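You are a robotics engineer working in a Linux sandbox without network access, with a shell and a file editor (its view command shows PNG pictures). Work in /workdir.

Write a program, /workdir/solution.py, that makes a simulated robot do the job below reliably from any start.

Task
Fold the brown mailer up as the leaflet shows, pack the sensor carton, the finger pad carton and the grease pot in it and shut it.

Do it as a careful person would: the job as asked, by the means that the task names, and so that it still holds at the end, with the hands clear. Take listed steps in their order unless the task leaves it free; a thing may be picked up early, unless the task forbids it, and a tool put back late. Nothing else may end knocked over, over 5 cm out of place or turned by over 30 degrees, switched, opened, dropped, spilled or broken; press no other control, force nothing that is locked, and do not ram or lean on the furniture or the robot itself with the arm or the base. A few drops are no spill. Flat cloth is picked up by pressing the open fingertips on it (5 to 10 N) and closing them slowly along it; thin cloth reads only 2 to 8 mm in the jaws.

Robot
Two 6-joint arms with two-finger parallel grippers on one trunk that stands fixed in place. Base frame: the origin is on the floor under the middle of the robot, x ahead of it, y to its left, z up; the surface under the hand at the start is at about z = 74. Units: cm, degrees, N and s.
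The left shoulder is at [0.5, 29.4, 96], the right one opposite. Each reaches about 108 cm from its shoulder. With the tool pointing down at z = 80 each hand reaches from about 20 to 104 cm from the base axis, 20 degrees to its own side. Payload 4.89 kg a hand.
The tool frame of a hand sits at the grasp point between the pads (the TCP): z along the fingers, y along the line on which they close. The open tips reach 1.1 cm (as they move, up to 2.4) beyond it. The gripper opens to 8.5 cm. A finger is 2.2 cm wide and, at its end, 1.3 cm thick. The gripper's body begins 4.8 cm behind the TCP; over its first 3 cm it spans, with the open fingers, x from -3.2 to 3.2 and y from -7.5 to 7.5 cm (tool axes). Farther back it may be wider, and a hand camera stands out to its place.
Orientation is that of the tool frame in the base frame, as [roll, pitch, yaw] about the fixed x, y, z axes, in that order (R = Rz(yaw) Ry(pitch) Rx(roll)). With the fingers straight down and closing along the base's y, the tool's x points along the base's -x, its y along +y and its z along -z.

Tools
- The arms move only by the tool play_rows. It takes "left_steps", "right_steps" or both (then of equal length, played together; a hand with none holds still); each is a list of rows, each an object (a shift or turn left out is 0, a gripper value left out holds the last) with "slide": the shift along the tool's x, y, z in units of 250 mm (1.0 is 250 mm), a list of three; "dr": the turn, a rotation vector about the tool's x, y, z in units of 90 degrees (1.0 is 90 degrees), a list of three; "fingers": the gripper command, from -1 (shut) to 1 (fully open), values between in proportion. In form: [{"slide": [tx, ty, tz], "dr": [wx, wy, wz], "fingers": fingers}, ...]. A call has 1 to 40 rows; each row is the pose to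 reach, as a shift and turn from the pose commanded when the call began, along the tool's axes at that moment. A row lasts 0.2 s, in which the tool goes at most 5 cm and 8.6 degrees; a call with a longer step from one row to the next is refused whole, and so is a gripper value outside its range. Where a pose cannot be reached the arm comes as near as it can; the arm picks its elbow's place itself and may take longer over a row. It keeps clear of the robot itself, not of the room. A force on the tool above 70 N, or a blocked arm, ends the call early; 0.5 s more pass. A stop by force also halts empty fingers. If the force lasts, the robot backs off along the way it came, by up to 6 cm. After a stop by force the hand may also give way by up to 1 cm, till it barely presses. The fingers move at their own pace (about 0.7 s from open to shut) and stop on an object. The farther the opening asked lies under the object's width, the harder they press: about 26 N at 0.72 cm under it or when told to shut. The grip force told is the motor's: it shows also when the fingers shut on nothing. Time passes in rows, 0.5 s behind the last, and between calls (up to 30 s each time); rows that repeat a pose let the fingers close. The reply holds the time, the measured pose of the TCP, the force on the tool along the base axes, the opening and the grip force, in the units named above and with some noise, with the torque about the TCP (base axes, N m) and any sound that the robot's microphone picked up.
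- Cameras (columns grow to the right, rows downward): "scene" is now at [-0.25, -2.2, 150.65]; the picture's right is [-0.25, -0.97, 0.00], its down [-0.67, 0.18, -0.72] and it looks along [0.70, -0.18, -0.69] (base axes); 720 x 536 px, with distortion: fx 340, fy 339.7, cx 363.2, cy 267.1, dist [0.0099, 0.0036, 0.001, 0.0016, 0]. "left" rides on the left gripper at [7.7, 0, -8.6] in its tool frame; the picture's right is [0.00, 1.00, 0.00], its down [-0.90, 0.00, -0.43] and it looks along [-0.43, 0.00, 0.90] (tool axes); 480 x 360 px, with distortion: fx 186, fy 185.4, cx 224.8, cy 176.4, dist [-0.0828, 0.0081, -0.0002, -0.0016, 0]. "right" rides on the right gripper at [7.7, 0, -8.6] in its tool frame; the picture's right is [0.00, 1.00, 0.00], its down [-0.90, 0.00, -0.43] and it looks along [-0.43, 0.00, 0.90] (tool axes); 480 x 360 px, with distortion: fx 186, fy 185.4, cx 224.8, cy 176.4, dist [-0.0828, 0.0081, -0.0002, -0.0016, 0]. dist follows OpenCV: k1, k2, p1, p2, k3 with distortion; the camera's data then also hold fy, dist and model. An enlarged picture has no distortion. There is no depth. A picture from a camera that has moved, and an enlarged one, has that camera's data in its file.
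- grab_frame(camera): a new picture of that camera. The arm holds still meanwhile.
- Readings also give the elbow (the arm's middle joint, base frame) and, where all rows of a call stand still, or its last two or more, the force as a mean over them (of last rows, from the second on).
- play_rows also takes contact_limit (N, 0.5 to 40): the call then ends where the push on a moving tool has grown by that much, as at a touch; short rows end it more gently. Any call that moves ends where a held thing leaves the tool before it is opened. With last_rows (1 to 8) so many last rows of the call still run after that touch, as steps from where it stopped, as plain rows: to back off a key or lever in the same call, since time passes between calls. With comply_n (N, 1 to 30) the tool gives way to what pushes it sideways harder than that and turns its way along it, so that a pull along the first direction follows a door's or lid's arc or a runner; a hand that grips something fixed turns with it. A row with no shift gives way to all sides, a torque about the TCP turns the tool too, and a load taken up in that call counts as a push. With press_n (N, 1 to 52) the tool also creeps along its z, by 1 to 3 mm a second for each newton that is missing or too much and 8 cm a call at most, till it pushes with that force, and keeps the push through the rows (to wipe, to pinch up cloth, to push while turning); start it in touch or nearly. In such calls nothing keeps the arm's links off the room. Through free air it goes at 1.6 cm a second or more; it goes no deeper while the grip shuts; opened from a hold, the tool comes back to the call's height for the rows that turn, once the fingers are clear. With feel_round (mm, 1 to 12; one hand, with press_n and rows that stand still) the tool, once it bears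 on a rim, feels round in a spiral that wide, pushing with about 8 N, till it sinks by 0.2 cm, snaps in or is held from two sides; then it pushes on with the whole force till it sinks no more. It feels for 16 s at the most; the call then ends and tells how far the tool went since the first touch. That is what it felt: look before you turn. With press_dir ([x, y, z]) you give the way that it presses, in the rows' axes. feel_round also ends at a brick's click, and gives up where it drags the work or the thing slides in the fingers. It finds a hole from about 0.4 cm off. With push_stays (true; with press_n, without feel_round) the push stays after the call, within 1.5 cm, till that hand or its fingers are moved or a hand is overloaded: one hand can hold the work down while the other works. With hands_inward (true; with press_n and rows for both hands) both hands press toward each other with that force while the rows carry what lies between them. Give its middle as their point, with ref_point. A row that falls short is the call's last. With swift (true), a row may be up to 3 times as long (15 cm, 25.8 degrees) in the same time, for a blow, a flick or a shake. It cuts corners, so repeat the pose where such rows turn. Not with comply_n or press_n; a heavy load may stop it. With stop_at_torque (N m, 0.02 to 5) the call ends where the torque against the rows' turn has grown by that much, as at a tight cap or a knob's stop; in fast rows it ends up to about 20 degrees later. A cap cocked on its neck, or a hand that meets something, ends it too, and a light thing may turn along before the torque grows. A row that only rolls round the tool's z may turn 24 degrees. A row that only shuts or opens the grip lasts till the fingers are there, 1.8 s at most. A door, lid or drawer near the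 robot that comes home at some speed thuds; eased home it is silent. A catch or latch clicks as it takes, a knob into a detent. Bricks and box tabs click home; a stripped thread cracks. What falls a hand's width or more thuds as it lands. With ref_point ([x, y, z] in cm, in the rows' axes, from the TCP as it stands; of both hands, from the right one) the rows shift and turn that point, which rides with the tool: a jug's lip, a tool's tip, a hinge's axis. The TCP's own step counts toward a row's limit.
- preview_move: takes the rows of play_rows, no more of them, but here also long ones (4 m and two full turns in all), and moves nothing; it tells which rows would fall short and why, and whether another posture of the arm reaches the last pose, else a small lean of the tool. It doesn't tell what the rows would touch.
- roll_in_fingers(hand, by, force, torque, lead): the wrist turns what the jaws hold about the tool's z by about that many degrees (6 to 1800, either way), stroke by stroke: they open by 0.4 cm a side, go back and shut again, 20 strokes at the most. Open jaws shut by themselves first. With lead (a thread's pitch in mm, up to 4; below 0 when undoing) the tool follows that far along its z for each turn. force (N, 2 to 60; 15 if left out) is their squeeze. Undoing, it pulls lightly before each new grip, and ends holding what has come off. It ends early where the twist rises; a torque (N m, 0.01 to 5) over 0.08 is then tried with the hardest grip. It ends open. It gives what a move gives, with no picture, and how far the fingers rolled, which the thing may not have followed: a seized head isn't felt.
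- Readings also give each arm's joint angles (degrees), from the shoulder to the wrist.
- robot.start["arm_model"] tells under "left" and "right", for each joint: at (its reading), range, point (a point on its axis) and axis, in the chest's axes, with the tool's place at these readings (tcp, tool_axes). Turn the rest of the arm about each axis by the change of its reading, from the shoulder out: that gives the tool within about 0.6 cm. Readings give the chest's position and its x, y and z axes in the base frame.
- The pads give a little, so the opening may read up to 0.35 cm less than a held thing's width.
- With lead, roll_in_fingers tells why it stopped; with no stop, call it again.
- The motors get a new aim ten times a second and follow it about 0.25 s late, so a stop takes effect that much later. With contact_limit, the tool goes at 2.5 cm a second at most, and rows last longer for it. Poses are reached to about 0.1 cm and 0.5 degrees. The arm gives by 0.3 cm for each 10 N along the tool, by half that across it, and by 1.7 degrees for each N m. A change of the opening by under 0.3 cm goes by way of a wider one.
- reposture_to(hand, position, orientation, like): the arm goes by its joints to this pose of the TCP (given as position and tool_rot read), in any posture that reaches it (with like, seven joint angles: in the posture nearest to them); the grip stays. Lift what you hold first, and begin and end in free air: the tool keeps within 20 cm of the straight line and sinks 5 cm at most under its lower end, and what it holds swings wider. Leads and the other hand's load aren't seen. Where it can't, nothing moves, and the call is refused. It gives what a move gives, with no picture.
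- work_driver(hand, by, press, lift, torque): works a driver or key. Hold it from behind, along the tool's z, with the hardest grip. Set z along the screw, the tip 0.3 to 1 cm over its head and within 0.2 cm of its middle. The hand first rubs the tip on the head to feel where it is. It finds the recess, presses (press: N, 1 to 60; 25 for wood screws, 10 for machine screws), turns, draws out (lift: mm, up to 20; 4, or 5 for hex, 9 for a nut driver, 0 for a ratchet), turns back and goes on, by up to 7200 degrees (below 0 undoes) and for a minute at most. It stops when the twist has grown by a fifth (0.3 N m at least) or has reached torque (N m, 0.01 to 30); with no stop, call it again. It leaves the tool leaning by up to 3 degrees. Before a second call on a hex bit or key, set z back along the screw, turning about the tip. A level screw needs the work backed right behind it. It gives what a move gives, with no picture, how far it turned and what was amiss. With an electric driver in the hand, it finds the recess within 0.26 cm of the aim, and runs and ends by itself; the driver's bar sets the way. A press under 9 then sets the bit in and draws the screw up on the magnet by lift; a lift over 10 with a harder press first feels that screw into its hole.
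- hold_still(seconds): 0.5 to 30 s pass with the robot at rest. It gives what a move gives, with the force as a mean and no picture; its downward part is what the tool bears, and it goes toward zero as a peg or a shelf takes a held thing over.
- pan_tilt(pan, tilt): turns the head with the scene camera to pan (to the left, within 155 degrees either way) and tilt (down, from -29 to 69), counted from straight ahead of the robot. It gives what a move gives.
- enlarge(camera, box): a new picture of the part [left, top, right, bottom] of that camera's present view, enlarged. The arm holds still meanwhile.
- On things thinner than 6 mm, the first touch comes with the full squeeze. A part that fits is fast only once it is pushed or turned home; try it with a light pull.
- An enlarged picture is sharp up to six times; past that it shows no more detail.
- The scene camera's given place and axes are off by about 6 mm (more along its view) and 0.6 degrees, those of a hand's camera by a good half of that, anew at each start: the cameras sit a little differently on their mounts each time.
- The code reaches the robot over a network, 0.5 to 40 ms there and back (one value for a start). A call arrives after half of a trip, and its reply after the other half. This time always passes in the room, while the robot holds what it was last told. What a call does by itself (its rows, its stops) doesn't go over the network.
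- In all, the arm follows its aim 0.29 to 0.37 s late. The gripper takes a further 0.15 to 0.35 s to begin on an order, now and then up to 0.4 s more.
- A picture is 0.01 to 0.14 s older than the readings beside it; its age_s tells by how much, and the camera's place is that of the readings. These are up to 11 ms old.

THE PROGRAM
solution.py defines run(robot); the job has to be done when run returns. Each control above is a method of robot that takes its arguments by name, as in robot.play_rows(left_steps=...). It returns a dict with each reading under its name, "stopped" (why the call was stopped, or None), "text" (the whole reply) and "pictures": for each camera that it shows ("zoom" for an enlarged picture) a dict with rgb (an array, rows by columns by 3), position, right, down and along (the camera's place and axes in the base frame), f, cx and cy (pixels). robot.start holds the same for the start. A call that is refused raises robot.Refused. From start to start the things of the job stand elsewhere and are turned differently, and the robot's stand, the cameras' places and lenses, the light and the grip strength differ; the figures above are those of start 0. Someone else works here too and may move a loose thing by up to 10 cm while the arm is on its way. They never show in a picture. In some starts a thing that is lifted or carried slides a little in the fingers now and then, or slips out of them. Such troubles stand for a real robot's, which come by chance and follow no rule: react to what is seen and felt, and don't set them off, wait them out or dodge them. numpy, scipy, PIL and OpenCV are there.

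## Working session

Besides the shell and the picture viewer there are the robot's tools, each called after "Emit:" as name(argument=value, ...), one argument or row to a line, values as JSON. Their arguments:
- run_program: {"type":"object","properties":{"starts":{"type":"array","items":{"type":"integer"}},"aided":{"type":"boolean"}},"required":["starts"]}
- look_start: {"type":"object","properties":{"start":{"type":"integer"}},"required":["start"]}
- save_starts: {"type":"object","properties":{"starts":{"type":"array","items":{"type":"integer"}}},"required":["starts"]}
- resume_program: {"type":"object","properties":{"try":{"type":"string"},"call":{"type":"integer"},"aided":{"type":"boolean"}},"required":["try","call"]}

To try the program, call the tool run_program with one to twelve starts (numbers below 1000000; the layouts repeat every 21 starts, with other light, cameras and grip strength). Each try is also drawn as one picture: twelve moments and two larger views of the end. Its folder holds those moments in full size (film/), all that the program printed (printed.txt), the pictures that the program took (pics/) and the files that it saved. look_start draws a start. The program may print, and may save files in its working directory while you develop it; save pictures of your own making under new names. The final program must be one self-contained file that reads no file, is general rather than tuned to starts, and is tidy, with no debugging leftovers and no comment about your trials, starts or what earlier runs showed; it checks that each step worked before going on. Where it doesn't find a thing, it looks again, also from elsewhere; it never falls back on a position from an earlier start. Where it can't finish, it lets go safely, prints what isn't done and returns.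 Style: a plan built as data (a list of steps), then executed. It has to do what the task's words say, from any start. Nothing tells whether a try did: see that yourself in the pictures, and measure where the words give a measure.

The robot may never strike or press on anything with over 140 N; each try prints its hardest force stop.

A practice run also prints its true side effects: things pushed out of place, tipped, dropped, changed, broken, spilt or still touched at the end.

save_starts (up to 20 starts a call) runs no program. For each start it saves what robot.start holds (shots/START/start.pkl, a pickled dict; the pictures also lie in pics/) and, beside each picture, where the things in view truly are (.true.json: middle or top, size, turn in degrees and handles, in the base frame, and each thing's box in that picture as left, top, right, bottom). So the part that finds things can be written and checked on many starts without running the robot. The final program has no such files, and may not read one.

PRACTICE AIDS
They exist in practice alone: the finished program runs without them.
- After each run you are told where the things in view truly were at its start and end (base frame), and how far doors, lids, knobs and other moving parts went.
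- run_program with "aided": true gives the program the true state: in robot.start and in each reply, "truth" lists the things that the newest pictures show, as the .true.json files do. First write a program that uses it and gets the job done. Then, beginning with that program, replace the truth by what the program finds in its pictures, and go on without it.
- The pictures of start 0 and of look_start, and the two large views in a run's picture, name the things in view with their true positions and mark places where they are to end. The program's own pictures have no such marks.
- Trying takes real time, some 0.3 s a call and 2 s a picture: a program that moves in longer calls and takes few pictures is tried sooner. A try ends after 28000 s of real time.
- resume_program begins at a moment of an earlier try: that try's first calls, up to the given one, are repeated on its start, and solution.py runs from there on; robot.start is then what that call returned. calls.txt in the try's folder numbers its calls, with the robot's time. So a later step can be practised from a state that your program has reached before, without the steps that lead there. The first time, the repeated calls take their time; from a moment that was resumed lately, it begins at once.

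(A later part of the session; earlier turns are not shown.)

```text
truly, parts that move: brown mailer tuck flap turns from 90 (shut) to 0 (open) degrees: -0 at the start, -2.4 to 138.6 on the way, 88.8 at the end; brown mailer right inner wall turns from 90 (shut) to 0 (open) degrees: -0 at the start, -42.7 to 103.1 on the way, 88 at the end; brown mailer right wall top turns from 90 (shut) to 0 (open) degrees: -0 at the start, -0 to 111.3 on the way, 91.2 at the end; brown mailer right front ear turns from 90 (shut) to 0 (open) degrees: -0 at the start, -61.3 to 161.1 on the way, 89.4 at the end; brown mailer right outer wall turns from 90 (shut) to 0 (open) degrees: -0 at the start, -0.3 to 90.1 on the way, 89.5 at the end; brown mailer lid turns from 90 (shut) to 0 (open) degrees: -0 at the start, -73 to 90.9 on the way, 90.8 at the end; brown mailer left lid wing turns from 90 (shut) to 0 (open) degrees: 0 at the start, 0 to 151.7 on the way, 89.9 at the end; brown mailer right back ear turns from 90 (shut) to 0 (open) degrees: 0 at the start, -41.5 to 151.8 on the way, 89.5 at the end
Trying to lock the right side wall: stopped in row 3 (left hand): the force on the tool passed its limit at 70 N (the readings are from after the stop); the commanded pose is now the measured one.
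The mailer is folded, packed and shut.

start 544: the program ran to its end; ended at 1344 s after 542 calls; force stops 0; side effects: none; picture: runs/069_start544/film.png
truly, at the start (base frame, cm): brown mailer middle [71.7, -23.9, 74.1], turned 14.0 degrees; sensor carton middle [81.5, 5.7, 75.1], turned -17.0 degrees; brown mailer inside top [71.6, -23.5, 74.2], turned 14.0 degrees; finger pad carton middle [100.4, 8.2, 75.0], turned -123.0 degrees; grease pot middle [50.5, -30.8, 75.2], turned -150.0 degrees; brown mailer left front ear middle [62.8, -33.9, 74.1], turned to -0.0 degrees (shut 90.0, open 0.0); brown mailer left wall top middle [57.6, -27.4, 74.1], turned to -0.0 degrees (shut 90.0, open 0.0); brown mailer left outer wall middle [60.3, -26.7, 74.1], turned to -0.0 degrees (shut 90.0, open 0.0); brown mailer front wall middle [73.5, -31.4, 74.1], turned to 0.0 degrees (shut 90.0, open 0.0); brown mailer left inner wall middle [54.9, -28.0, 74.1], turned to -0.0 degrees (shut 90.0, open 0.0); brown mailer left back ear middle [59.2, -19.2, 74.1], turned to 0.0 degrees (shut 90.0, open 0.0); brown mailer right front ear middle [84.2, -28.7, 74.1], turned to -0.0 degrees (shut 90.0, open 0.0); brown mailer back wall middle [69.9, -16.4, 74.1], turned to -0.0 degrees (shut 90.0, open 0.0); brown mailer tuck flap middle [66.4, -2.0, 74.1], turned to -0.0 degrees (shut 90.0, open 0.0); masking tape middle [81.5, -62.7, 75.2], turned -135.0 degrees; brown mailer right outer wall middle [83.1, -21.2, 74.1], turned to -0.0 degrees (shut 90.0, open 0.0)
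truly, at the end (base frame, cm): brown mailer middle [63.5, -20.0, 74.1], turned -104.0 degrees; brown mailer right wall top middle [61.3, -28.6, 79.3], turned to 89.0 degrees (shut 90.0, open 0.0); brown mailer right outer wall middle [61.3, -28.8, 76.7], turned to 89.5 degrees (shut 90.0, open 0.0); brown mailer right lid wing middle [61.4, -28.0, 77.2], turned to 88.8 degrees (shut 90.0, open 0.0); brown mailer right inner wall middle [61.4, -28.3, 76.8], turned to 90.2 degrees (shut 90.0, open 0.0); shallow arm cover middle [73.5, 66.5, 76.3], turned -135.0 degrees; brown mailer lid middle [63.5, -20.0, 79.1], turned to 90.8 degrees (shut 90.0, open 0.0); brown mailer front wall middle [58.5, -18.7, 76.7], turned to 88.9 degrees (shut 90.0, open 0.0); brown mailer tuck flap middle [58.7, -18.8, 76.6], turned to 88.8 degrees (shut 90.0, open 0.0)
truly, parts that move: brown mailer left front ear turns from 90 (shut) to 0 (open) degrees: -0 at the start, -53.6 to 154.4 on the way, 89.4 at the end; brown mailer left wall top turns from 90 (shut) to 0 (open) degrees: -0 at the start, -0 to 98.4 on the way, 88.5 at the end; brown mailer left outer wall turns from 90 (shut) to 0 (open) degrees: -0 at the start, -0.3 to 90.1 on the way, 89.5 at the end; brown mailer front wall turns from 90 (shut) to 0 (open) degrees: 0 at the start, 0 to 156 on the way, 88.9 at the end; brown mailer left inner wall turns from 90 (shut) to 0 (open) degrees: -0 at the start, -32.5 to 104.8 on the way, 90.7 at the end; brown mailer left back ear turns from 90 (shut) to 0 (open) degrees: 0 at the start, -72.8 to 147.3 on the way, 89.5 at the end; brown mailer right front ear turns from 90 (shut) to 0 (open) degrees: -0 at the start, -53.6 to 152.8 on the way, 89.4 at the end; brown mailer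 back wall turns from 90 (shut) to 0 (open) degrees: -0 at the start, -0 to 161.4 on the way, 91.5 at the end
The mailer is folded, packed and shut.

start 545: the program ran to its end; ended at 1305 s after 517 calls; force stops 0; side effects: none; picture: runs/069_start545/film.png
truly, at the start (base frame, cm): brown mailer middle [64.6, -10.8, 74.1], turned -139.0 degrees; sensor carton middle [91.7, 11.7, 75.1], turned 118.0 degrees; brown mailer inside top [64.8, -11.1, 74.2], turned -139.0 degrees; finger pad carton middle [89.4, -2.0, 75.0], turned 8.0 degrees; grease pot middle [62.2, -35.2, 75.2], turned 171.0 degrees; brown mailer left front ear middle [68.0, 2.1, 74.1], turned to -0.0 degrees (shut 90.0, open 0.0); brown mailer front wall middle [59.6, -5.0, 74.1], turned to 0.0 degrees (shut 90.0, open 0.0); brown mailer right lid wing middle [66.9, -29.1, 74.1], turned to 0.0 degrees (shut 90.0, open 0.0); mailer leaflet middle [93.5, -39.0, 87.3], turned -128.0 degrees; brown mailer left outer wall middle [73.4, -3.2, 74.1], turned to -0.0 degrees (shut 90.0, open 0.0); brown mailer left wall top middle [75.6, -1.4, 74.1], turned to -0.0 degrees (shut 90.0, open 0.0); brown mailer tuck flap middle [79.2, -27.9, 74.1], turned to -0.0 degrees (shut 90.0, open 0.0); brown mailer right front ear middle [51.3, -12.3, 74.1], turned to -0.0 degrees (shut 90.0, open 0.0); brown mailer right back ear middle [61.1, -23.7, 74.1], turned to 0.0 degrees (shut 90.0, open 0.0); brown mailer left inner wall middle [77.7, 0.4, 74.1], turned to -0.0 degrees (shut 90.0, open 0.0); brown mailer lid middle [74.5, -22.4, 74.1], turned to -0.0 degrees (shut 90.0, open 0.0)
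truly, at the end (base frame, cm): brown mailer middle [55.3, -22.0, 74.1], turned -103.0 degrees; brown mailer right wall top middle [53.3, -30.6, 79.3], turned to 89.0 degrees (shut 90.0, open 0.0); brown mailer right outer wall middle [53.3, -30.8, 76.7], turned to 89.5 degrees (shut 90.0, open 0.0); brown mailer right lid wing middle [53.4, -30.0, 77.2], turned to 89.0 degrees (shut 90.0, open 0.0); brown mailer right inner wall middle [53.4, -30.3, 76.8], turned to 90.2 degrees (shut 90.0, open 0.0); shallow arm cover middle [66.5, 59.4, 76.3], turned -135.0 degrees; brown mailer lid middle [55.3, -22.0, 79.1], turned to 90.8 degrees (shut 90.0, open 0.0); brown mailer front wall middle [50.3, -20.8, 76.7], turned to 89.0 degrees (shut 90.0, open 0.0); brown mailer tuck flap middle [50.5, -20.9, 76.6], turned to 88.7 degrees (shut 90.0, open 0.0); brown mailer back wall middle [60.2, -23.1, 76.7], turned to 91.5 degrees (shut 90.0, open 0.0); masking tape middle [74.5, -69.8, 75.2], turned -135.0 degrees
truly, parts that move: brown mailer left front ear turns from 90 (shut) to 0 (open) degrees: -0 at the start, -53.2 to 156 on the way, 89.4 at the end; brown mailer front wall turns from 90 (shut) to 0 (open) degrees: 0 at the start, 0 to 155.9 on the way, 89 at the end; brown mailer right lid wing turns from 90 (shut) to 0 (open) degrees: 0 at the start, 0 to 150.2 on the way, 89 at the end; brown mailer left outer wall turns from 90 (shut) to 0 (open) degrees: -0 at the start, -0.3 to 90.5 on the way, 89.5 at the end; brown mailer left wall top turns from 90 (shut) to 0 (open) degrees: -0 at the start, -0 to 113.2 on the way, 88.9 at the end; brown mailer tuck flap turns from 90 (shut) to 0 (open) degrees: -0 at the start, -2.4 to 140.1 on the way, 88.7 at the end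; brown mailer right front ear turns from 90 (shut) to 0 (open) degrees: -0 at the start, -53.2 to 156.6 on the way, 89.4 at the end; brown mailer right back ear turns from 90 (shut) to 0 (open) degrees: 0 at the start, -41.9 to 155.7 on the way, 89.5 at the end
The mailer is folded, packed and shut.

start 548: the program ran to its end; ended at 1323 s after 516 calls; force stops 0; side effects: none; picture: runs/069_start548/film.png
truly, at the start (base frame, cm): brown mailer middle [55.7, 56.0, 74.1], turned -136.0 degrees; sensor carton middle [47.3, 74.8, 75.1], turned 6.0 degrees; brown mailer inside top [55.9, 55.7, 74.2], turned -136.0 degrees; finger pad carton middle [59.7, 80.1, 75.0], turned 99.0 degrees; grease pot middle [47.0, 13.1, 75.2], turned -55.0 degrees; brown mailer left front ear middle [58.5, 69.1, 74.1], turned to -0.0 degrees (shut 90.0, open 0.0); brown mailer front wall middle [50.4, 61.6, 74.1], turned to 0.0 degrees (shut 90.0, open 0.0)
truly, at the end (base frame, cm): brown mailer middle [51.7, 24.0, 74.1], turned -78.0 degrees; sensor carton middle [53.2, 18.9, 75.3], turned -78.0 degrees; grease pot middle [52.0, 24.2, 75.4], turned -12.0 degrees; brown mailer left wall top middle [49.8, 32.7, 79.3], turned to 90.1 degrees (shut 90.0, open 0.0); brown mailer left outer wall middle [49.8, 32.9, 76.7], turned to 89.5 degrees (shut 90.0, open 0.0); brown mailer left lid wing middle [49.8, 32.1, 77.2], turned to 89.2 degrees (shut 90.0, open 0.0); brown mailer left inner wall middle [49.9, 32.4, 76.8], turned to 89.1 degrees (shut 90.0, open 0.0); brown mailer lid middle [51.7, 24.0, 79.1], turned to 90.8 degrees (shut 90.0, open 0.0); brown mailer back wall middle [56.6, 25.1, 76.7], turned to 91.5 degrees (shut 90.0, open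 0.0); brown mailer front wall middle [46.7, 22.9, 76.7], turned to 89.0 degrees (shut 90.0, open 0.0); brown mailer tuck flap middle [46.9, 23.0, 76.6], turned to 88.7 degrees (shut 90.0, open 0.0); brown mailer right wall top middle [53.6, 15.3, 79.3], turned to 89.4 degrees (shut 90.0, open 0.0); brown mailer right lid wing middle [53.4, 15.9, 77.2], turned to 88.8 degrees (shut 90.0, open 0.0); brown mailer right inner wall middle [53.6, 15.6, 76.8], turned to 89.8 degrees (shut 90.0, open 0.0)
truly, parts that move: brown mailer left front ear turns from 90 (shut) to 0 (open) degrees: -0 at the start, -57.8 to 156.8 on the way, 89.4 at the end; brown mailer front wall turns from 90 (shut) to 0 (open) degrees: 0 at the start, 0 to 157.1 on the way, 89 at the end; brown mailer right outer wall turns from 90 (shut) to 0 (open) degrees: -0 at the start, -0.2 to 90.4 on the way, 89.5 at the end; brown mailer right wall top turns from 90 (shut) to 0 (open) degrees: -0 at the start, -0 to 100.6 on the way, 89.4 at the end; brown mailer right front ear turns from 90 (shut) to 0 (open) degrees: -0 at the start, -57.8 to 154.4 on the way, 89.4 at the end; brown mailer right inner wall turns from 90 (shut) to 0 (open) degrees: -0 at the start, -29.1 to 106.2 on the way, 89.8 at the end; brown mailer right back ear turns from 90 (shut) to 0 (open) degrees: 0 at the start, -64.7 to 155.2 on the way, 89.5 at the end; brown mailer back wall turns from 90 (shut) to 0 (open) degrees: -0 at the start, -0 to 159 on the way, 91.5 at the end
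Trying to raise the back wall: the back wall is not seen where it should stand.
The mailer is folded, packed and shut.
```

```bash
cd /workdir && grep -h "KNOCK\|PUT BACK\|drawn back\|knock trouble\|no knock" runs/069*/log.txt | head -60; ./build final; awk 'length>120' solution.py; wc solution.py; python3 -m pyflakes solution.py 2>&1 | head; grep -n "debug\|provoke\|truth" solution.py | head
```

```text
KNOCK 7
PUT BACK 1 (45.6 28.0 -80.1) (45.8 36.7 -88.4)
#139 397s drawn back
PUT BACK -1 (46.0 36.8 -88.5) (46.0 28.0 -80.0)
#147 421s drawn back lF[-3 1 7] e[0.33 0.09 -0.0]
KNOCK 13
PUT BACK 1 (46.0 27.6 -80.7) (52.5 29.5 -102.5)
#284 739s drawn back
PUT BACK -1 (52.3 29.4 -102.8) (46.0 28.0 -80.0)
#292 762s drawn back
KNOCK 15
PUT BACK 1 (45.8 28.0 -80.0) (42.7 27.6 -63.2)
#358 923s drawn back
knock trouble a pose was out of reach
PUT BACK 1 (42.6 27.6 -63.1) (46.0 28.0 -80.0)
#368 948s drawn back
KNOCK 6
PUT BACK -1 (61.1 25.5 -75.6) (56.3 22.4 -95.2)
#107 270s drawn back
PUT BACK -1 (56.4 22.3 -95.0) (61.0 26.0 -75.0)
#115 292s drawn back BW=86
KNOCK 7
PUT BACK -1 (60.9 26.0 -75.1) (65.1 24.0 -70.4)
#140 372s drawn back
PUT BACK -1 (65.1 24.0 -70.4) (61.0 26.0 -75.0)
#148 394s drawn back
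KNOCK 8
PUT BACK -1 (60.9 26.1 -75.2) (61.3 28.7 -92.9)
#173 475s drawn back
PUT BACK -1 (61.3 28.7 -93.1) (61.0 26.0 -75.0)
#181 498s drawn back
KNOCK 10
PUT BACK -1 (60.9 25.7 -75.3) (56.5 33.5 -86.8)
#251 651s drawn back
PUT BACK -1 (56.7 33.5 -87.0) (61.0 26.0 -75.0)
#259 676s drawn back
KNOCK 13
PUT BACK -1 (61.1 26.2 -75.0) (59.1 30.4 -78.4)
#317 807s drawn back
PUT BACK -1 (59.1 30.4 -78.6) (61.0 26.0 -75.0)
#325 830s drawn back
KNOCK 16
PUT BACK -1 (60.8 25.9 -75.1) (63.1 18.7 -89.6)
#406 1020s drawn back
PUT BACK -1 (63.0 18.8 -89.6) (61.0 26.0 -75.0)
#414 1042s drawn back lF[1 -2 1]
KNOCK 8
PUT BACK 1 (60.8 -19.8 253.4) (64.6 -15.9 -119.8)
#156 453s drawn back
PUT BACK 1 (64.7 -15.9 -119.5) (61.0 -20.0 -105.0)
#164 476s drawn back
KNOCK 13
PUT BACK 1 (61.3 -20.3 -105.4) (61.9 -22.4 -77.5)
#277 725s drawn back
PUT BACK 1 (61.8 -22.4 -77.2) (61.0 -20.0 -105.0)
#285 748s drawn back
KNOCK 15
PUT BACK 1 (60.6 -20.3 -104.6) (66.1 -16.4 -84.7)
#351 901s drawn back rF[1 -1 4]
PUT BACK 1 (66.0 -16.2 -84.2) (61.0 -20.0 -105.0)
2093 lines
  2093  12762 106225 solution.py
python3.13: No module named pyflakes
```

```bash
cd /workdir && cp -r src src_final3 && cp solution.py dev/solution_final3.py && python3 - <<'EOF'
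import ast,re
src=open('solution.py').read()
t=ast.parse(src)
names=[]
for n in ast.walk(t):
    if isinstance(n,(ast.FunctionDef,ast.ClassDef)): names.append(n.name)
for n in t.body:
    if isinstance(n,ast.Assign):
        for tg in n.targets:
            for m in ast.walk(tg):
                if isinstance(m,ast.Name): names.append(m.id)
    if isinstance(n,(ast.Import,ast.ImportFrom)):
        for a in n.names: names.append(a.asname or a.name)
for nm in set(names):
    if len(re.findall(r'\b'+re.escape(nm)+r'\b',src))<2: print('unused',nm)
EOF
sed -n 1,700p solution.py
```

```text
unused run
"""Folds the brown mailer, packs the two cartons and the grease pot in it and shuts it.

Lengths are in cm, angles in degrees and forces in N. The mailer's frame has its origin on the table under the middle
of the mailer's floor, u along the long walls and v toward the lid. A side is 1 (right) or -1 (left); it names a hand
and, once the mailer faces the robot, the end of the mailer that this hand works on.
"""
import itertools
import math
import re
from collections import namedtuple

import cv2
import numpy as np
from scipy import ndimage
from scipy.spatial import KDTree
from scipy.spatial.transform import Rotation


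class Trouble(Exception):
    """A move or a step did not do what it should."""


# ---------------------------------------------------------------------------------------------------------- geometry

UP = np.array([0., 0., 1.])
FRONT = (0, -1)
RIGHT, LEFT = 1, -1
NAMES = {RIGHT: 'right', LEFT: 'left'}
TABLE_HEIGHT = 74.


def sin(deg):
    return np.sin(np.radians(deg))


def cos(deg):
    return np.cos(np.radians(deg))


def heading(vector):
    return math.degrees(math.atan2(vector[1], vector[0]))


def wrap(deg, period=360):
    return (deg + period / 2) % period - period / 2


def unit(vector):
    return np.asarray(vector, float) / np.linalg.norm(vector)


def turn(axis, deg):
    """The rotation matrix about an axis."""
    return cv2.Rodrigues(unit(axis) * math.radians(deg))[0]


def rotation_between(a, b):
    """The rotation vector, along the axes a, that turns them into the axes b."""
    return Rotation.from_matrix(a.T @ b).as_rotvec(degrees=True)


class Frame(namedtuple('Frame', 'x y z yaw')):
    """An upright frame, given in the robot's base frame."""

    @property
    def origin(self):
        return np.array(self[:3])

    @property
    def axes(self):
        return turn(UP, self.yaw)

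    def point(self, local):
        return self.origin + np.asarray(local) @ self.axes.T

    def local(self, point):
        return (np.asarray(point) - self.origin) @ self.axes

    def place(self, pose):
        return Pose(self.point(pose.p), self.axes @ pose.R, pose.opening)


def tip_length(opening):
    """How far the finger ends reach beyond the grasp point."""
    return math.sqrt(5.715 ** 2 - (opening / 2 - .6) ** 2) - 3.283


class Pose(namedtuple('Pose', 'p R opening')):
    """A hand's grasp point, its tool axes and the opening of its fingers."""

    @property
    def tip(self):
        return self.p + self.R[:, 2] * tip_length(self.opening)

    def shifted(self, shift):
        return self._replace(p=self.p + shift)

    def raised(self, height):
        return self.shifted(UP * max(0., height - self.tip[2]))

    def backed(self, distance):
        return self.shifted(-self.R[:, 2] * distance)

    def toward(self, other, part):
        rotation = Rotation.from_rotvec(rotation_between(self.R, other.R) * part, degrees=True).as_matrix()
        return Pose(self.p + (other.p - self.p) * part, self.R @ rotation, other.opening)


def attitude(camera, lean=0., toward=None):
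    """Tool axes with the fingers down and the camera on a given side; the wrist then leans toward a direction."""
    x = unit([*camera[:2], 0])
    upright = np.column_stack([x, np.cross(x, UP), -UP])
    return turn(np.cross(UP, x if toward is None else [*toward[:2], 0]), lean) @ upright


def tip_at(point, R, opening=0., offset=(0, 0)):
    """The pose whose finger ends, or a spot beside their middle, are at a point."""
    return Pose(np.asarray(point, float) - R @ [*offset, tip_length(opening)], R, opening)


# ------------------------------------------------------------------------------------------------- the things' shapes

CARD = .15
Panel = namedtuple('Panel', 'parent crease axis outline')


def cut_blank():
    """The mailer's panels, each with a point and the axis of its crease and its outline on the flat blank."""
    def whole(half):
        return half + [(-u, v) for u, v in half[::-1]]

    ear = [(8.85, 5.3), (13.15, 5.3), (13.55, 5.75), (13.55, 8.5), (11.05, 10.), (8.85, 10.15)]
    wing = [(8.27, 10.6), (9.5, 11.), (10.5, 11.85), (11.9, 13.6), (12.7, 15.), (12.7, 18.45), (8.27, 20.)]
    panels = {
        'floor': Panel(None, None, None, whole([(9.08, -5.1), (9.08, 5.1)])),
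        'front wall': Panel('floor', (0, -5.1), (-1, 0),
                            whole([(8.85, -5.1), (8.85, -10.3), (1.1, -10.3), (.6, -9.4)])),
        'back wall': Panel('floor', (0, 5.1), (1, 0), whole([(8.85, 5.1), (8.85, 10.28)])),
        'lid': Panel('back wall', (0, 10.28), (1, 0), whole([(8.27, 10.28), (8.27, 20.25)])),
        'tuck flap': Panel('lid', (0, 20.25), (1, 0),
                           whole([(7.9, 20.25), (7.9, 22.9), (7.6, 24.), (6.8, 24.8), (5.7, 25.1)])),
    }
    for side, end in NAMES.items():
        for name, parent, outline in (
                ('front ear', 'front wall', [(u, -v) for u, v in ear]),
                ('back ear', 'back wall', ear),
                ('lid wing', 'lid', wing),
                ('outer wall', 'floor', [(9.08, -5.22), (14.28, -5.22), (14.28, 5.22), (9.08, 5.22)]),
                ('wall top', f'{end} outer wall', [(14.28, -4.95), (14.76, -4.95), (14.76, 4.95), (14.28, 4.95)]),
                ('inner wall', f'{end} wall top', [(14.76, -4.95), (19.85, -4.63), (19.85, 4.63), (14.76, 4.95)])):
            mirrored = [(side * u, v) for u, v in outline]
            panels[f'{end} {name}'] = Panel(parent, mirrored[0], (0, -side), mirrored)
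    return panels


def dotted(corners, spacing=.5):
    """Points all round a polygon."""
    corners = np.asarray(corners, float)
    return np.vstack([np.linspace(a, b, 1 + int(np.linalg.norm(b - a) / spacing), endpoint=False)
                      for a, b in zip(corners, np.roll(corners, -1, 0))])


PANELS = cut_blank()
OUTLINES = {name: dotted([(u, v, CARD / 2) for u, v in panel.outline]) for name, panel in PANELS.items()}
BLANK = np.vstack(list(OUTLINES.values()))[::4]


def mailer_faces(folds):
    """The outlines of the mailer's panels in its own frame, for the angles of its creases."""
    placed = {'floor': (np.eye(3), np.zeros(3))}
    for name, panel in PANELS.items():
        if panel.parent:
            R, shift = placed[panel.parent]
            crease, fold = np.array([*panel.crease, CARD / 2]), turn([*panel.axis, 0], folds.get(name, 0.))
            placed[name] = (R @ fold, R @ (crease - fold @ crease) + shift)
    return [OUTLINES[name] @ R.T + shift for name, (R, shift) in placed.items()]


class Item(namedtuple('Item', 'name colour width length height round')):
    """A thing to pack; its frame lies under its middle, with the first axis across its width."""

    def faces(self):
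        if self.round:
            plan = [(cos(a), sin(a)) for a in range(0, 360, 20)]
        else:
            plan = [(1, 1), (-1, 1), (-1, -1), (1, -1)]
        foot = np.array([(x * self.width / 2, y * self.length / 2, 0.) for x, y in plan])
        top = foot + UP * self.height
        walls = zip(foot, np.roll(foot, 1, 0), np.roll(top, 1, 0), top)
        return [dotted(face, .3) for face in (top, *walls)]


SENSOR = Item('sensor carton', 'blue', 4., 6., 2.2, False)
FINGER_PADS = Item('finger pad carton', 'yellow', 3.6, 5.4, 2., False)
POT = Item('grease pot', 'red', 4., 4., 2.4, True)
ITEMS = (SENSOR, FINGER_PADS, POT)


# ------------------------------------------------------------------------------------------------- the robot's shape

Posture = namedtuple('Posture', 'spare room roll links')


def arm_base(side):
    return np.array([6., -42. * side, 96.])


def home(side):
    """A pose out of the way, from which the hand's camera looks over the table."""
    return tip_at([48, -50 * side, TABLE_HEIGHT + 28], attitude((-1, 0), 15))


def posture(side, pose):
    """An arm at a pose: how much farther it could stretch and fold, its wrist's roll, and its links."""
    base, along = arm_base(side), pose.R[:, 2]
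    wrist = pose.p - 24.2 * along
    out = wrist - base
    pan = heading(out) - side * math.degrees(math.asin(min(1., 13.4 / math.hypot(*out[:2]))))
    ahead, left = np.array([cos(pan), sin(pan), 0.]), np.array([-sin(pan), cos(pan), 0.])
    outward, last = -side * left, unit(np.cross(along, left))
    bend = wrist - 10 * last
    forearm = bend + 12.7 * outward
    x, z = (forearm - base) @ ahead, forearm[2] - base[2]
    span = math.hypot(x, z)
    lift = math.atan2(z, x) + math.acos(np.clip((42.5 ** 2 + span ** 2 - 39.2 ** 2) / (85 * span), -1, 1))
    elbow = base + 42.5 * (ahead * math.cos(lift) + UP * math.sin(lift)) - .7 * outward
    roll = math.degrees(math.atan2(np.cross(last, pose.R[:, 0]) @ along, -last @ pose.R[:, 0]))
    links = [(base - 13.8 * outward, elbow - 13.1 * outward, 5.8), (elbow - 13.1 * outward, elbow, 5.8),
             (elbow, forearm, 4.4), (forearm + 2 * outward, bend, 4.4), (bend - 2.5 * last, wrist, 4.4),
             (wrist - 2.5 * along, pose.p - 11 * along, 4.3)]
    return Posture(81.7 - span, min(span - 16.5, math.hypot(*out[:2]) - 18), roll, links)


def hand_balls(pose):
    """Balls (x, y, z, radius) that fill a gripper and its camera."""
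    tip, half = tip_length(pose.opening), pose.opening / 2
    balls = [(0, 0, -8.5, 3.9), (0, 0, -5.5, 2.2), (7.7, 0, -9.3, 2.4), (5, 0, -11, 1.6), (-4.2, 0, -7.8, 2),
             (-4.2, 0, -10, 2)]
    for s in (1, -1):
        balls += [(7.7, s, -9.3, 2.2), (0, s * (half + .5), tip - 1, 1.2), (0, s * (half + .6), tip - 2.8, 1.3),
                  (0, s * (half + 1.6), tip - 5, 1.7), (0, s * 5.9, -3, 1.7), (0, s * 5.9, -5.3, 1.7),
                  (0, s * 5.6, -7.3, 1.7), (0, s * (half / 2 + 1), -4, 2)]
    balls = np.array(balls, float)
    return np.column_stack([pose.p + balls[:, :3] @ pose.R.T, balls[:, 3]])


def arm_balls(side, pose):
    """Balls that fill a whole arm."""
    chains = [np.linspace([*a, radius], [*b, radius], 2 + int(np.linalg.norm(b - a) / 3.5))
              for a, b, radius in posture(side, pose).links]
    return np.vstack([*chains, hand_balls(pose)])


def gap(balls, others):
    distances = np.linalg.norm(balls[:, None, :3] - others[None, :, :3], axis=2)
    return (distances - balls[:, None, 3] - others[None, :, 3]).min()


def gap_between_arms(poses):
    return gap(*(arm_balls(side, pose) for side, pose in poses.items()))


def leeway(side, pose):
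    """How far an arm at a pose is from being stretched out or folded up."""
    return min(posture(side, pose)[:2])


def reachable(side, poses, spare=1.):
    """Whether an arm can pass through the poses without its wrist meeting a stop."""
    postures = [posture(side, pose) for pose in poses]
    rolls = np.array([each.roll for each in postures])
    return (min(min(each.spare, each.room) for each in postures) >= spare
            and abs(rolls).max() <= 175 - 3 * min(spare, 2) and (abs(np.diff(rolls)) < 120).all())


# --------------------------------------------------------------------------------- hand poses, in the mailer's frame

BACK_WALL_AT_REST = 88.


def spoke(out, deg):
    """The direction that is turned up by an angle from a level one."""
    return np.array([out[0] * cos(deg), out[1] * cos(deg), sin(deg)])


def pushing(point, normal, R):
    """Closed fingers that touch the plane through a point from the side of its normal."""
    slant, half = (unit(normal) @ R)[:2], np.array([1.1, 1.3])
    corner = -half * np.clip(slant * 4, -1, 1)
    return tip_at(point + unit(normal) * (half @ abs(slant) + corner @ slant), R, 0., corner)


def standing(u, v, R):
    """Closed fingers with their lowest corner on the card."""
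    return tip_at([u, v, CARD + 1.1 * abs(R[2, 0]) + 1.3 * abs(R[2, 1])], R)


def aside(side):
    return tip_at([side * 19, -8, 14], attitude(FRONT))


def flap_holder(side, camera=1, lean=15., out=12.8):
    """Open fingertips on a side wall that still lies flat."""
    return tip_at([side * out, 0, CARD + 1.1 * sin(lean)], attitude([side * camera, 0], lean), 7.)


def floor_holder(side):
    """Closed fingers on the floor, between the ears of their own end."""
    return standing(side * 4.7, -1.3, attitude(FRONT, 15))


def rim_holder(side, overhang):
    """Closed fingers on the front end of a finished side wall; with no overhang the lid's wing passes them."""
    return tip_at([side * (8.7 - overhang), -3.6, 5.45 + overhang * .4], attitude([side, 0], 22), 0., (-1.1, 0))


def ridge(u, wall, lid):
    """A point of the tuck flap's crease, for the angles of back wall and lid to the table."""
    return np.array([u, 5.1, CARD / 2]) + 5.18 * spoke((0, 1), wall) + 9.97 * spoke((0, 1), lid)


def over_ridge(side, u, wall, lid, deep, lean=0., opening=0.):
    """Fingers astride the tuck flap's crease, their ends deep beyond it (or short of it, below 0)."""
    R = attitude([side, 0], lean, (0, 1))
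    return tip_at(ridge(side * u, wall, lid) + R[:, 2] * deep, R, opening)


def on_tuck(side, lid, tuck, opening=0.):
    return over_ridge(side, 3., BACK_WALL_AT_REST, lid, -1.8, 90. - lid - tuck, opening)


def on_lid(side, opening=0.):
    return tip_at(ridge(side * 3., BACK_WALL_AT_REST, 90) - UP, attitude([side, 0], 20), opening)


def behind_ear(side, end, angle):
    """The finger behind an ear of the front (end -1) or back (end 1) wall, for the ear's angle.

    It pushes low, so as not to tip the wall, but for the last ear, whose wall is propped by then.
    """
    along = np.array([side * cos(angle), -end * sin(angle), 0])
    normal = np.array([side * sin(angle), end * cos(angle), 0])
    propped = (side, end) == (LEFT, -1)
    if end < 0:
        swing = np.interp(angle, [-10, 20, 120], [-20, 10, 85])
        camera = [-side * cos(swing), -sin(swing)]
        R = attitude(camera, np.interp(angle, [55, 90, 130], [2 if propped else 18, 13, 8]), normal)
    else:
        swing = np.interp(angle, [20, 120], [10, 85])
        camera = [side * cos(swing), -sin(swing)]
        R = attitude(camera, np.interp(angle, [0, 60, 120], [42, 30, 14]), np.add(camera, [side * .6, 0]))
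    height = np.interp(angle, [50, 90, 130, 155], [3.1 if propped else 2.3, 2.3, 2.3, 1.1])
    hinge = np.array([side * 8.85, end * 5.1, height])
    return pushing(hinge + along * np.interp(angle, [40, 90], [3.3, 2.6]) + normal * CARD / 2, normal, R)


def ear_sweep(side, end):
    """The finger's way round an ear's edge and on, till the ear is bent well past square."""
    sweep = [behind_ear(side, end, angle) for angle in [*range(10, 151, 10), 159]]
    if end < 0:
        return [behind_ear(side, end, angle) for angle in range(-60, 10, 10)] + sweep
    return [sweep[0].shifted([side * du, dv, 0]) for du, dv in ((3.5, 5.7), (-1.1, 5.3), (-.2, 2.5))] + sweep


def beyond_tab(side):
    """Closed fingers by the end of a side wall that still lies flat."""
    return pushing(np.array([side * 21, 0, 2.]), (side, 0, 0), attitude([side, 0]))


def outer_pad(side, point, lean, opening):
    """Fingers that lean outward, with the lower edge of the outer pad at a point."""
< truncated lines 373-441 >
...cture
        self.position = np.array(picture['position'], float)
        self.axes = np.column_stack([picture['right'], picture['down'], picture['along']])
        self.logs = np.log(cv2.GaussianBlur(np.asarray(picture['rgb'], np.float32), (0, 0), .8) + 10)
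        self.tone = self.logs @ np.float32([1, .3, -1])
        self.slopes = slopes_of(self.logs[..., 1])
        self.clear = np.pad(np.ones(np.subtract(self.tone.shape, 4), np.float32), 2)
        centres = (balls[:, :3] - self.position) @ self.axes
        for centre, radius in zip(centres, balls[:, 3] * 1.2):
            if centre[2] > radius * 1.2:
                across = unit(np.cross(centre, (0, 1, 0)))
                rim = [centre + radius * (across * cos(a) + np.cross(unit(centre), across) * sin(a))
                       for a in range(0, 360, 30)]
                self.clear *= 1 - painted(self.clear.shape, [self.pixels(np.array(rim))])

    def pixels(self, rays):
        x, y = (np.clip(rays[..., i] / np.maximum(rays[..., 2], .1), -1.9, 1.9) for i in (0, 1))
        lens = self.lens
        if lens.get('dist') is not None:
            k1, k2, p1, p2, k3 = lens['dist']
            r2 = x * x + y * y
            gain = 1 + r2 * (k1 + r2 * (k2 + r2 * k3))
            x, y = (x * gain + 2 * p1 * x * y + p2 * (r2 + 2 * x * x),
                    y * gain + 2 * p2 * x * y + p1 * (r2 + 2 * y * y))
        return np.stack([lens['cx'] + lens['f'] * x, lens['cy'] + lens.get('fy', lens['f']) * y], -1) - .5

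    def project(self, points, mount=None):
        mount = self.mount if mount is None else mount
        return self.pixels(((points - self.position) @ self.axes - mount[:3]) @ cv2.Rodrigues(np.radians(mount[3:]))[0])

    def scale(self, points):
        """Pixels to a cm at the points."""
        return self.lens['f'] / np.maximum((points - self.position) @ self.axes[:, 2], 1.)

    def plane(self, height):
        """The pixels of the grid's points on a level plane."""
        return self.project(np.dstack([GRID, np.full(GRID.shape[:2], height)]))

    def silhouette(self, faces):
        """Those of the faces' outline points that lie on the visible silhouette, and their outward normals."""
        outlines = [self.project(face) for face in faces]
        mask, pixels = painted(self.tone.shape, outlines), np.vstack(outlines)
        ahead = np.vstack([np.roll(outline, -1, 0) - outline for outline in outlines])
        behind = np.vstack([outline - np.roll(outline, 1, 0) for outline in outlines])
        lengths = np.linalg.norm(ahead, axis=1) + 1e-6
        normals = ahead[:, ::-1] * (1, -1) / lengths[:, None]
        straight = (ahead * behind).sum(1) > .9 * lengths * np.linalg.norm(behind, axis=1)
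        steps = np.maximum(.12 * self.scale(np.vstack(faces)), 1.3)[:, None, None] * np.array([-3, -1, 1, 3])[:, None]
        probes = pixels[:, None] + normals[:, None] * steps
        inward = sample(mask, probes) @ [1, 1, -1, -1]
        keep = straight & (abs(inward) > 1.6) & (sample(self.clear, probes).min(1) > .5)
        return np.flatnonzero(keep), (normals * np.sign(inward)[:, None])[keep]

    def unhidden(self, points, faces):
        """Whether each of the points lies behind none of the faces."""
        rays, pixels, free = points - self.position, self.project(points)[None], np.ones(len(points), bool)
        for face in faces:
            normal = np.linalg.svd(face - face[0], full_matrices=False)[2][2]
            beyond = (points - face[0]) @ normal / (rays @ normal + 1e-9) * np.linalg.norm(rays, axis=1)
            free &= (beyond < .4) | (sample(painted(self.tone.shape, [self.project(face)]), pixels)[0] < .5)
        return free

    def edges(self, image, points, normals, reach):
        """The pixels where an image falls off along the normals within reach of the points, and how steeply."""
        if not len(points):
            return np.zeros((0, 2)), np.zeros(0)
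        pixels, step = self.project(points), np.maximum(self.scale(points) * max(.05, reach / 25), .5)
        offsets = np.arange(-31, 32) * step[:, None]
        probes = pixels[:, None] + normals[:, None] * offsets[..., None]
        falls = -ndimage.gaussian_filter1d(sample(image, probes), 2., order=1, axis=1) * 5
        falls *= ndimage.minimum_filter1d(sample(self.clear, probes), 7, axis=1) > .99
        nearness = np.exp(-.5 * (offsets / (self.scale(points) * reach)[:, None]) ** 2)
        peaks = (falls >= np.roll(falls, 1, 1)) & (falls >= np.roll(falls, -1, 1))
        rows, best = np.arange(len(points)), np.argmax((np.tanh(falls / .25) * nearness * peaks)[:, 1:-1], 1) + 1
        before, peak, after = (falls[rows, best + k] for k in (-1, 0, 1))
        fine = np.clip((after - before) / (2 * (2 * peak - before - after) + 1e-6), -.5, .5)
        return pixels + normals * (offsets[rows, best] + fine * step)[:, None], np.maximum(peak, 0)


def fit_outline(views, images, model, guess, spread, reaches=(1.5, 1., .6, .4, .3, .3)):
    """Fits a model's values, each known to within a spread, so that its silhouette lies on the images' edges.

    The model turns values into faces and the cameras' mounts. Gives the values and the part of the silhouette found.
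    """
    guess, spread = np.append(guess, .05), np.append(spread, .05)
    values, support = guess.copy(), 0.
    for reach in reaches:
        faces, mounts = model(values[:-1])
        points, matches = np.vstack(faces), []
        for view, image in zip(views, images):
            view.mount = mounts.get(view.camera, view.mount)
            index, normals = view.silhouette(faces)
            matches.append((view, index, normals, *view.edges(image, points[index], normals, reach)))

        def misses(probe):
            outlines, probe_mounts = model(probe[:-1])
            dots = np.vstack(outlines)
            return np.concatenate([((found - seen.project(dots[which], probe_mounts.get(seen.camera))) * out).sum(1)
                                   / seen.scale(dots[which]) - probe[-1] for seen, which, out, found, _ in matches])

        strength = np.clip(np.concatenate([match[-1] for match in matches]) / .06 - .3, 0, 1)
        if len(strength) < 12:
            return guess[:-1], 0.
        miss = misses(values)
        slopes = np.column_stack([(misses(values + nudge) - miss) * 100 for nudge in np.diag(spread / 100)])
        change = np.zeros(len(values))
        for _ in range(6):
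            weights = strength / (1 + ((miss + slopes @ change) / (reach * .6)) ** 2) ** 2 / (reach * .6) ** 2
            normal = slopes.T @ (slopes * weights[:, None]) + np.eye(len(values))
            change = -np.linalg.solve(normal, slopes.T @ (weights * miss) + (values - guess) / spread)
        values += change * spread
        support = np.mean(strength * (abs(miss + slopes @ change) < .25))
    return values[:-1], support


def search_mailer(views, folds, centre, radius, spin):
    """Searches the table's plane for the mailer's silhouette, within a distance and a turn of a frame."""
    field = 0
    for view in views:
        pixels = view.plane(centre.z)
        slopes = slopes_of(sample(view.tone, pixels)) * cv2.erode(sample(view.clear, pixels), np.ones((5, 5)))
        field = field + slopes / (np.hypot(*slopes) + .03)
    eye = views[0].position - centre.origin
    allowed = np.linalg.norm(GRID - centre[:2], axis=2) < radius
    faces, best = mailer_faces(folds), (-np.inf, None)
    for yaw in centre.yaw + np.arange(-spin, spin + 1, 4):
        turned = [face @ turn(UP, yaw).T for face in faces]
        shadows = [eye + (face - eye) * (eye[2] / (eye[2] - face[:, 2:])) for face in turned]
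        kernels = slopes_of(painted((161, 161), [shadow[:, 1::-1] / CELL + 80 for shadow in shadows]))
        scores = sum(cv2.filter2D(part, -1, kernel) for part, kernel in zip(field, kernels)) * allowed
        if scores.max() > best[0]:
            best = (scores.max(), Frame(*GRID[np.unravel_index(scores.argmax(), scores.shape)], centre.z, yaw))
    return best[1]


def fit_mailer(views, frame, folds, loose=(), **options):
    """Refines the mailer's frame and the angles of its loose creases; also gives the part of its silhouette found."""
    def unpack(values):
        return Frame(*values[:2], frame.z, values[2]), {**folds, **dict(zip(loose, values[3:]))}

    def model(values):
        placed, angles = unpack(values)
        return [placed.point(face) for face in mailer_faces(angles)], {}

    guess = [frame.x, frame.y, frame.yaw, *(folds.get(name, 0.) for name in loose)]
    values, support = fit_outline(views, [view.tone for view in views], model, guess, [2, 2, 5] + [8] * len(loose),
                                  **options)
    return *unpack(values), support


def crease_evidence(view, frame, folds, crease, angle):
    """How well a view's lines bear out the panels that hang on a crease, were it at an angle; below 0 they don't."""
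    faces, swung = ([frame.point(face) for face in mailer_faces({**folds, crease: angle + more})] for more in (0, 10))
    points = np.vstack(faces)
    swing = np.linalg.norm(np.vstack(swung) - points, axis=1)
    own = (swing > .15) & (KDTree(points[swing < 1e-6]).query(points)[0] > .45)
    if not own.any():
        return 0.
    along = np.vstack([view.project(np.roll(face, -1, 0)) - view.project(np.roll(face, 1, 0)) for face in faces])[own]
    points, lengths = points[own], np.linalg.norm(along, axis=1) + 1e-6
    normals, scale = along[:, ::-1] * (1, -1) / lengths[:, None], view.scale(points)
    probes = view.project(points)[:, None] + normals[:, None] * np.outer(scale, np.linspace(-.25, .25, 5))[..., None]
    across = sum(sample(slopes, probes) * normals[:, [i]] for i, slopes in enumerate(view.slopes))
    weights = lengths / scale * (sample(view.clear, probes).min(1) > .5) * view.unhidden(points, faces)
    return weights @ (np.tanh(abs(across).max(1) * scale / .3) - .4) / math.sqrt(weights.sum() + 4)


def footprint(frame, folds):
    """The map of the table's plane under the mailer."""
    return painted(GRID.shape, [((frame.point(face)[:, :2] - GRID[0, 0]) / CELL)[:, ::-1]
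                                for face in mailer_faces(folds)]) > 0


def distance_to(cells):
    return ndimage.distance_transform_edt(~cells) * CELL


def against_table(view, bare, height):
    """A view's red, blue and brightness, as logarithms relative to the cells of the map where the table is bare."""
    pixels = view.plane(height)
    seen = bare & (sample(view.clear, pixels) > .99)
    logs = view.logs - np.median(sample(view.logs, pixels)[seen] if seen.sum() > 100 else view.logs.reshape(-1, 3), 0)
    return logs[..., 0] - logs[..., 1], logs[..., 2] - logs[..., 1], logs[..., 1]


def card_map(view, bare, frame):
    """The map of where a view shows card in front of the bare table (1), the table itself (-1), or neither (0)."""
    red, blue, _ = against_table(view, bare & ~footprint(frame, {}), frame.z)
    return sample(np.clip((red - blue) / .03 - 2.3, -1, 1) * view.clear, view.plane(frame.z)) * bare


def behind_mailer(view, frame, folds):
    """The map of what the mailer hides from a view."""
    silhouette = painted(view.tone.shape, [view.project(frame.point(face)) for face in mailer_faces(folds)])
    return sample(silhouette, view.plane(frame.z))


def card_cover(view, card, frame, folds):
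    """The area of a card map that lies behind the mailer; it is greatest for the right angles."""
    return (behind_mailer(view, frame, folds) * card).sum() * CELL ** 2


def near_sides(votes, frame):
    """The map of what lies behind those two edges of the table that face the robot."""
    steps = np.arange(-75, 75.)
    square, best = np.stack(np.meshgrid(steps, steps, [0], indexing='ij'), -1)[:, :, 0], (-np.inf, None)
    for yaw in heading(frame) - np.arange(0, 90, 1.):
        corner = frame._replace(yaw=yaw)
        sums = np.pad(on_grid(votes, corner.point(square)).cumsum(0).cumsum(1), ((1, 0), (1, 0)))
        far, left = 90, 90
        for _ in range(2):
            inner = sums[far, left] - sums[:75, [left]] - sums[far, :75] + sums[:75, :75]
            near, right = np.unravel_index(inner.argmax(), inner.shape)
            outer = sums[76:, 76:] - sums[near, 76:] - sums[76:, [right]] + sums[near, right]
            far, left = np.add(np.unravel_index(outer.argmax(), outer.shape), 76)
        if outer.max() > best[0]:
            best = (outer.max(), Frame(*corner.point([near - 75.5, right - 75.5, 0]), yaw))
    return (((GRID - best[1][:2]) @ best[1].axes[:2, :2]) > 0).all(2)


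def map_table(views, frame):
    """Maps the free part of the table top, the place of the flat blank included."""
    beside = distance_to(footprint(frame, {}))
    votes = 0
    for view in views:
        pixels = view.plane(frame.z)
        red, blue, light = (sample(image, pixels) for image in against_table(view, abs(beside - 4) < 2, frame.z))
        seen = sample(view.clear, pixels) > .99
        plain = ((abs(cv2.GaussianBlur(red - blue, (0, 0), 1.)) < .09) & (light > -.55) & (light < .25)
                 & (ndimage.gaussian_gradient_magnitude(light, 1.) < .03))
        labels = ndimage.label(ndimage.binary_opening(plain & seen, np.ones((4, 4))) | (beside < 3))[0]
        joined = (labels == labels[beside == 0].max()) & (plain | (beside < 2))
        votes = votes + np.where(ndimage.binary_dilation(joined, iterations=2), 1., np.where(plain, -.4, -1.)) * seen
    top = ((votes > 0) | (beside < 2)) & near_sides(np.clip(votes, -1, 1), frame)
    labels = ndimage.label(ndimage.binary_closing(top, np.ones((3, 3))))[0]
    return labels == labels[beside == 0].max()


def item_images(view, item, bare, height):
    """How much each pixel has an item's colour, and guesses at its whole body, whose top may be pale with glare.

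    With each guess comes how far from the coloured pixels it can be trusted.
    """
    red, blue, light = against_table(view, bare, height)
    bright = np.clip(light / .2 - .6, 0, 1)
    strength = {'red': red - .05 + np.minimum(blue + .08, 0), 'blue': (blue - red) * .9,
                'yellow': (-blue - 1.7 * abs(red)) * (1.6 + 2.6 * bright)}[item.colour]
    colour = np.clip(strength / .25 - .3, 0, 1) * view.clear
    grey = np.clip(1.7 - (red - blue) / .06, 0, 1) * view.clear
    plain = colour if item.round else colour + bright * grey
    guesses = [(plain, 3.4)]
    if item.colour == 'yellow':
        beige = np.clip((red - blue) / .05 - .9, 0, 1) * np.clip((-blue - 1.4 * abs(red)) / .02, 0, 1) * view.clear
        lit = np.clip(light / .1 + 1, 0, 1) * np.maximum(beige, grey * (light > .06))
        guesses += [(plain + beige, 5.), (plain + lit, 3.4)]
    return colour, [(np.clip(body, ndimage.binary_fill_holes(body > .5), 1), spread) for body, spread in guesses]


def find_item(view, item, bare, height, region):
    """Looks for an item in a region of the map; gives how well it fits, from 0 to 1, and its frame."""
    colour, guesses = item_images(view, item, bare, height)
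```

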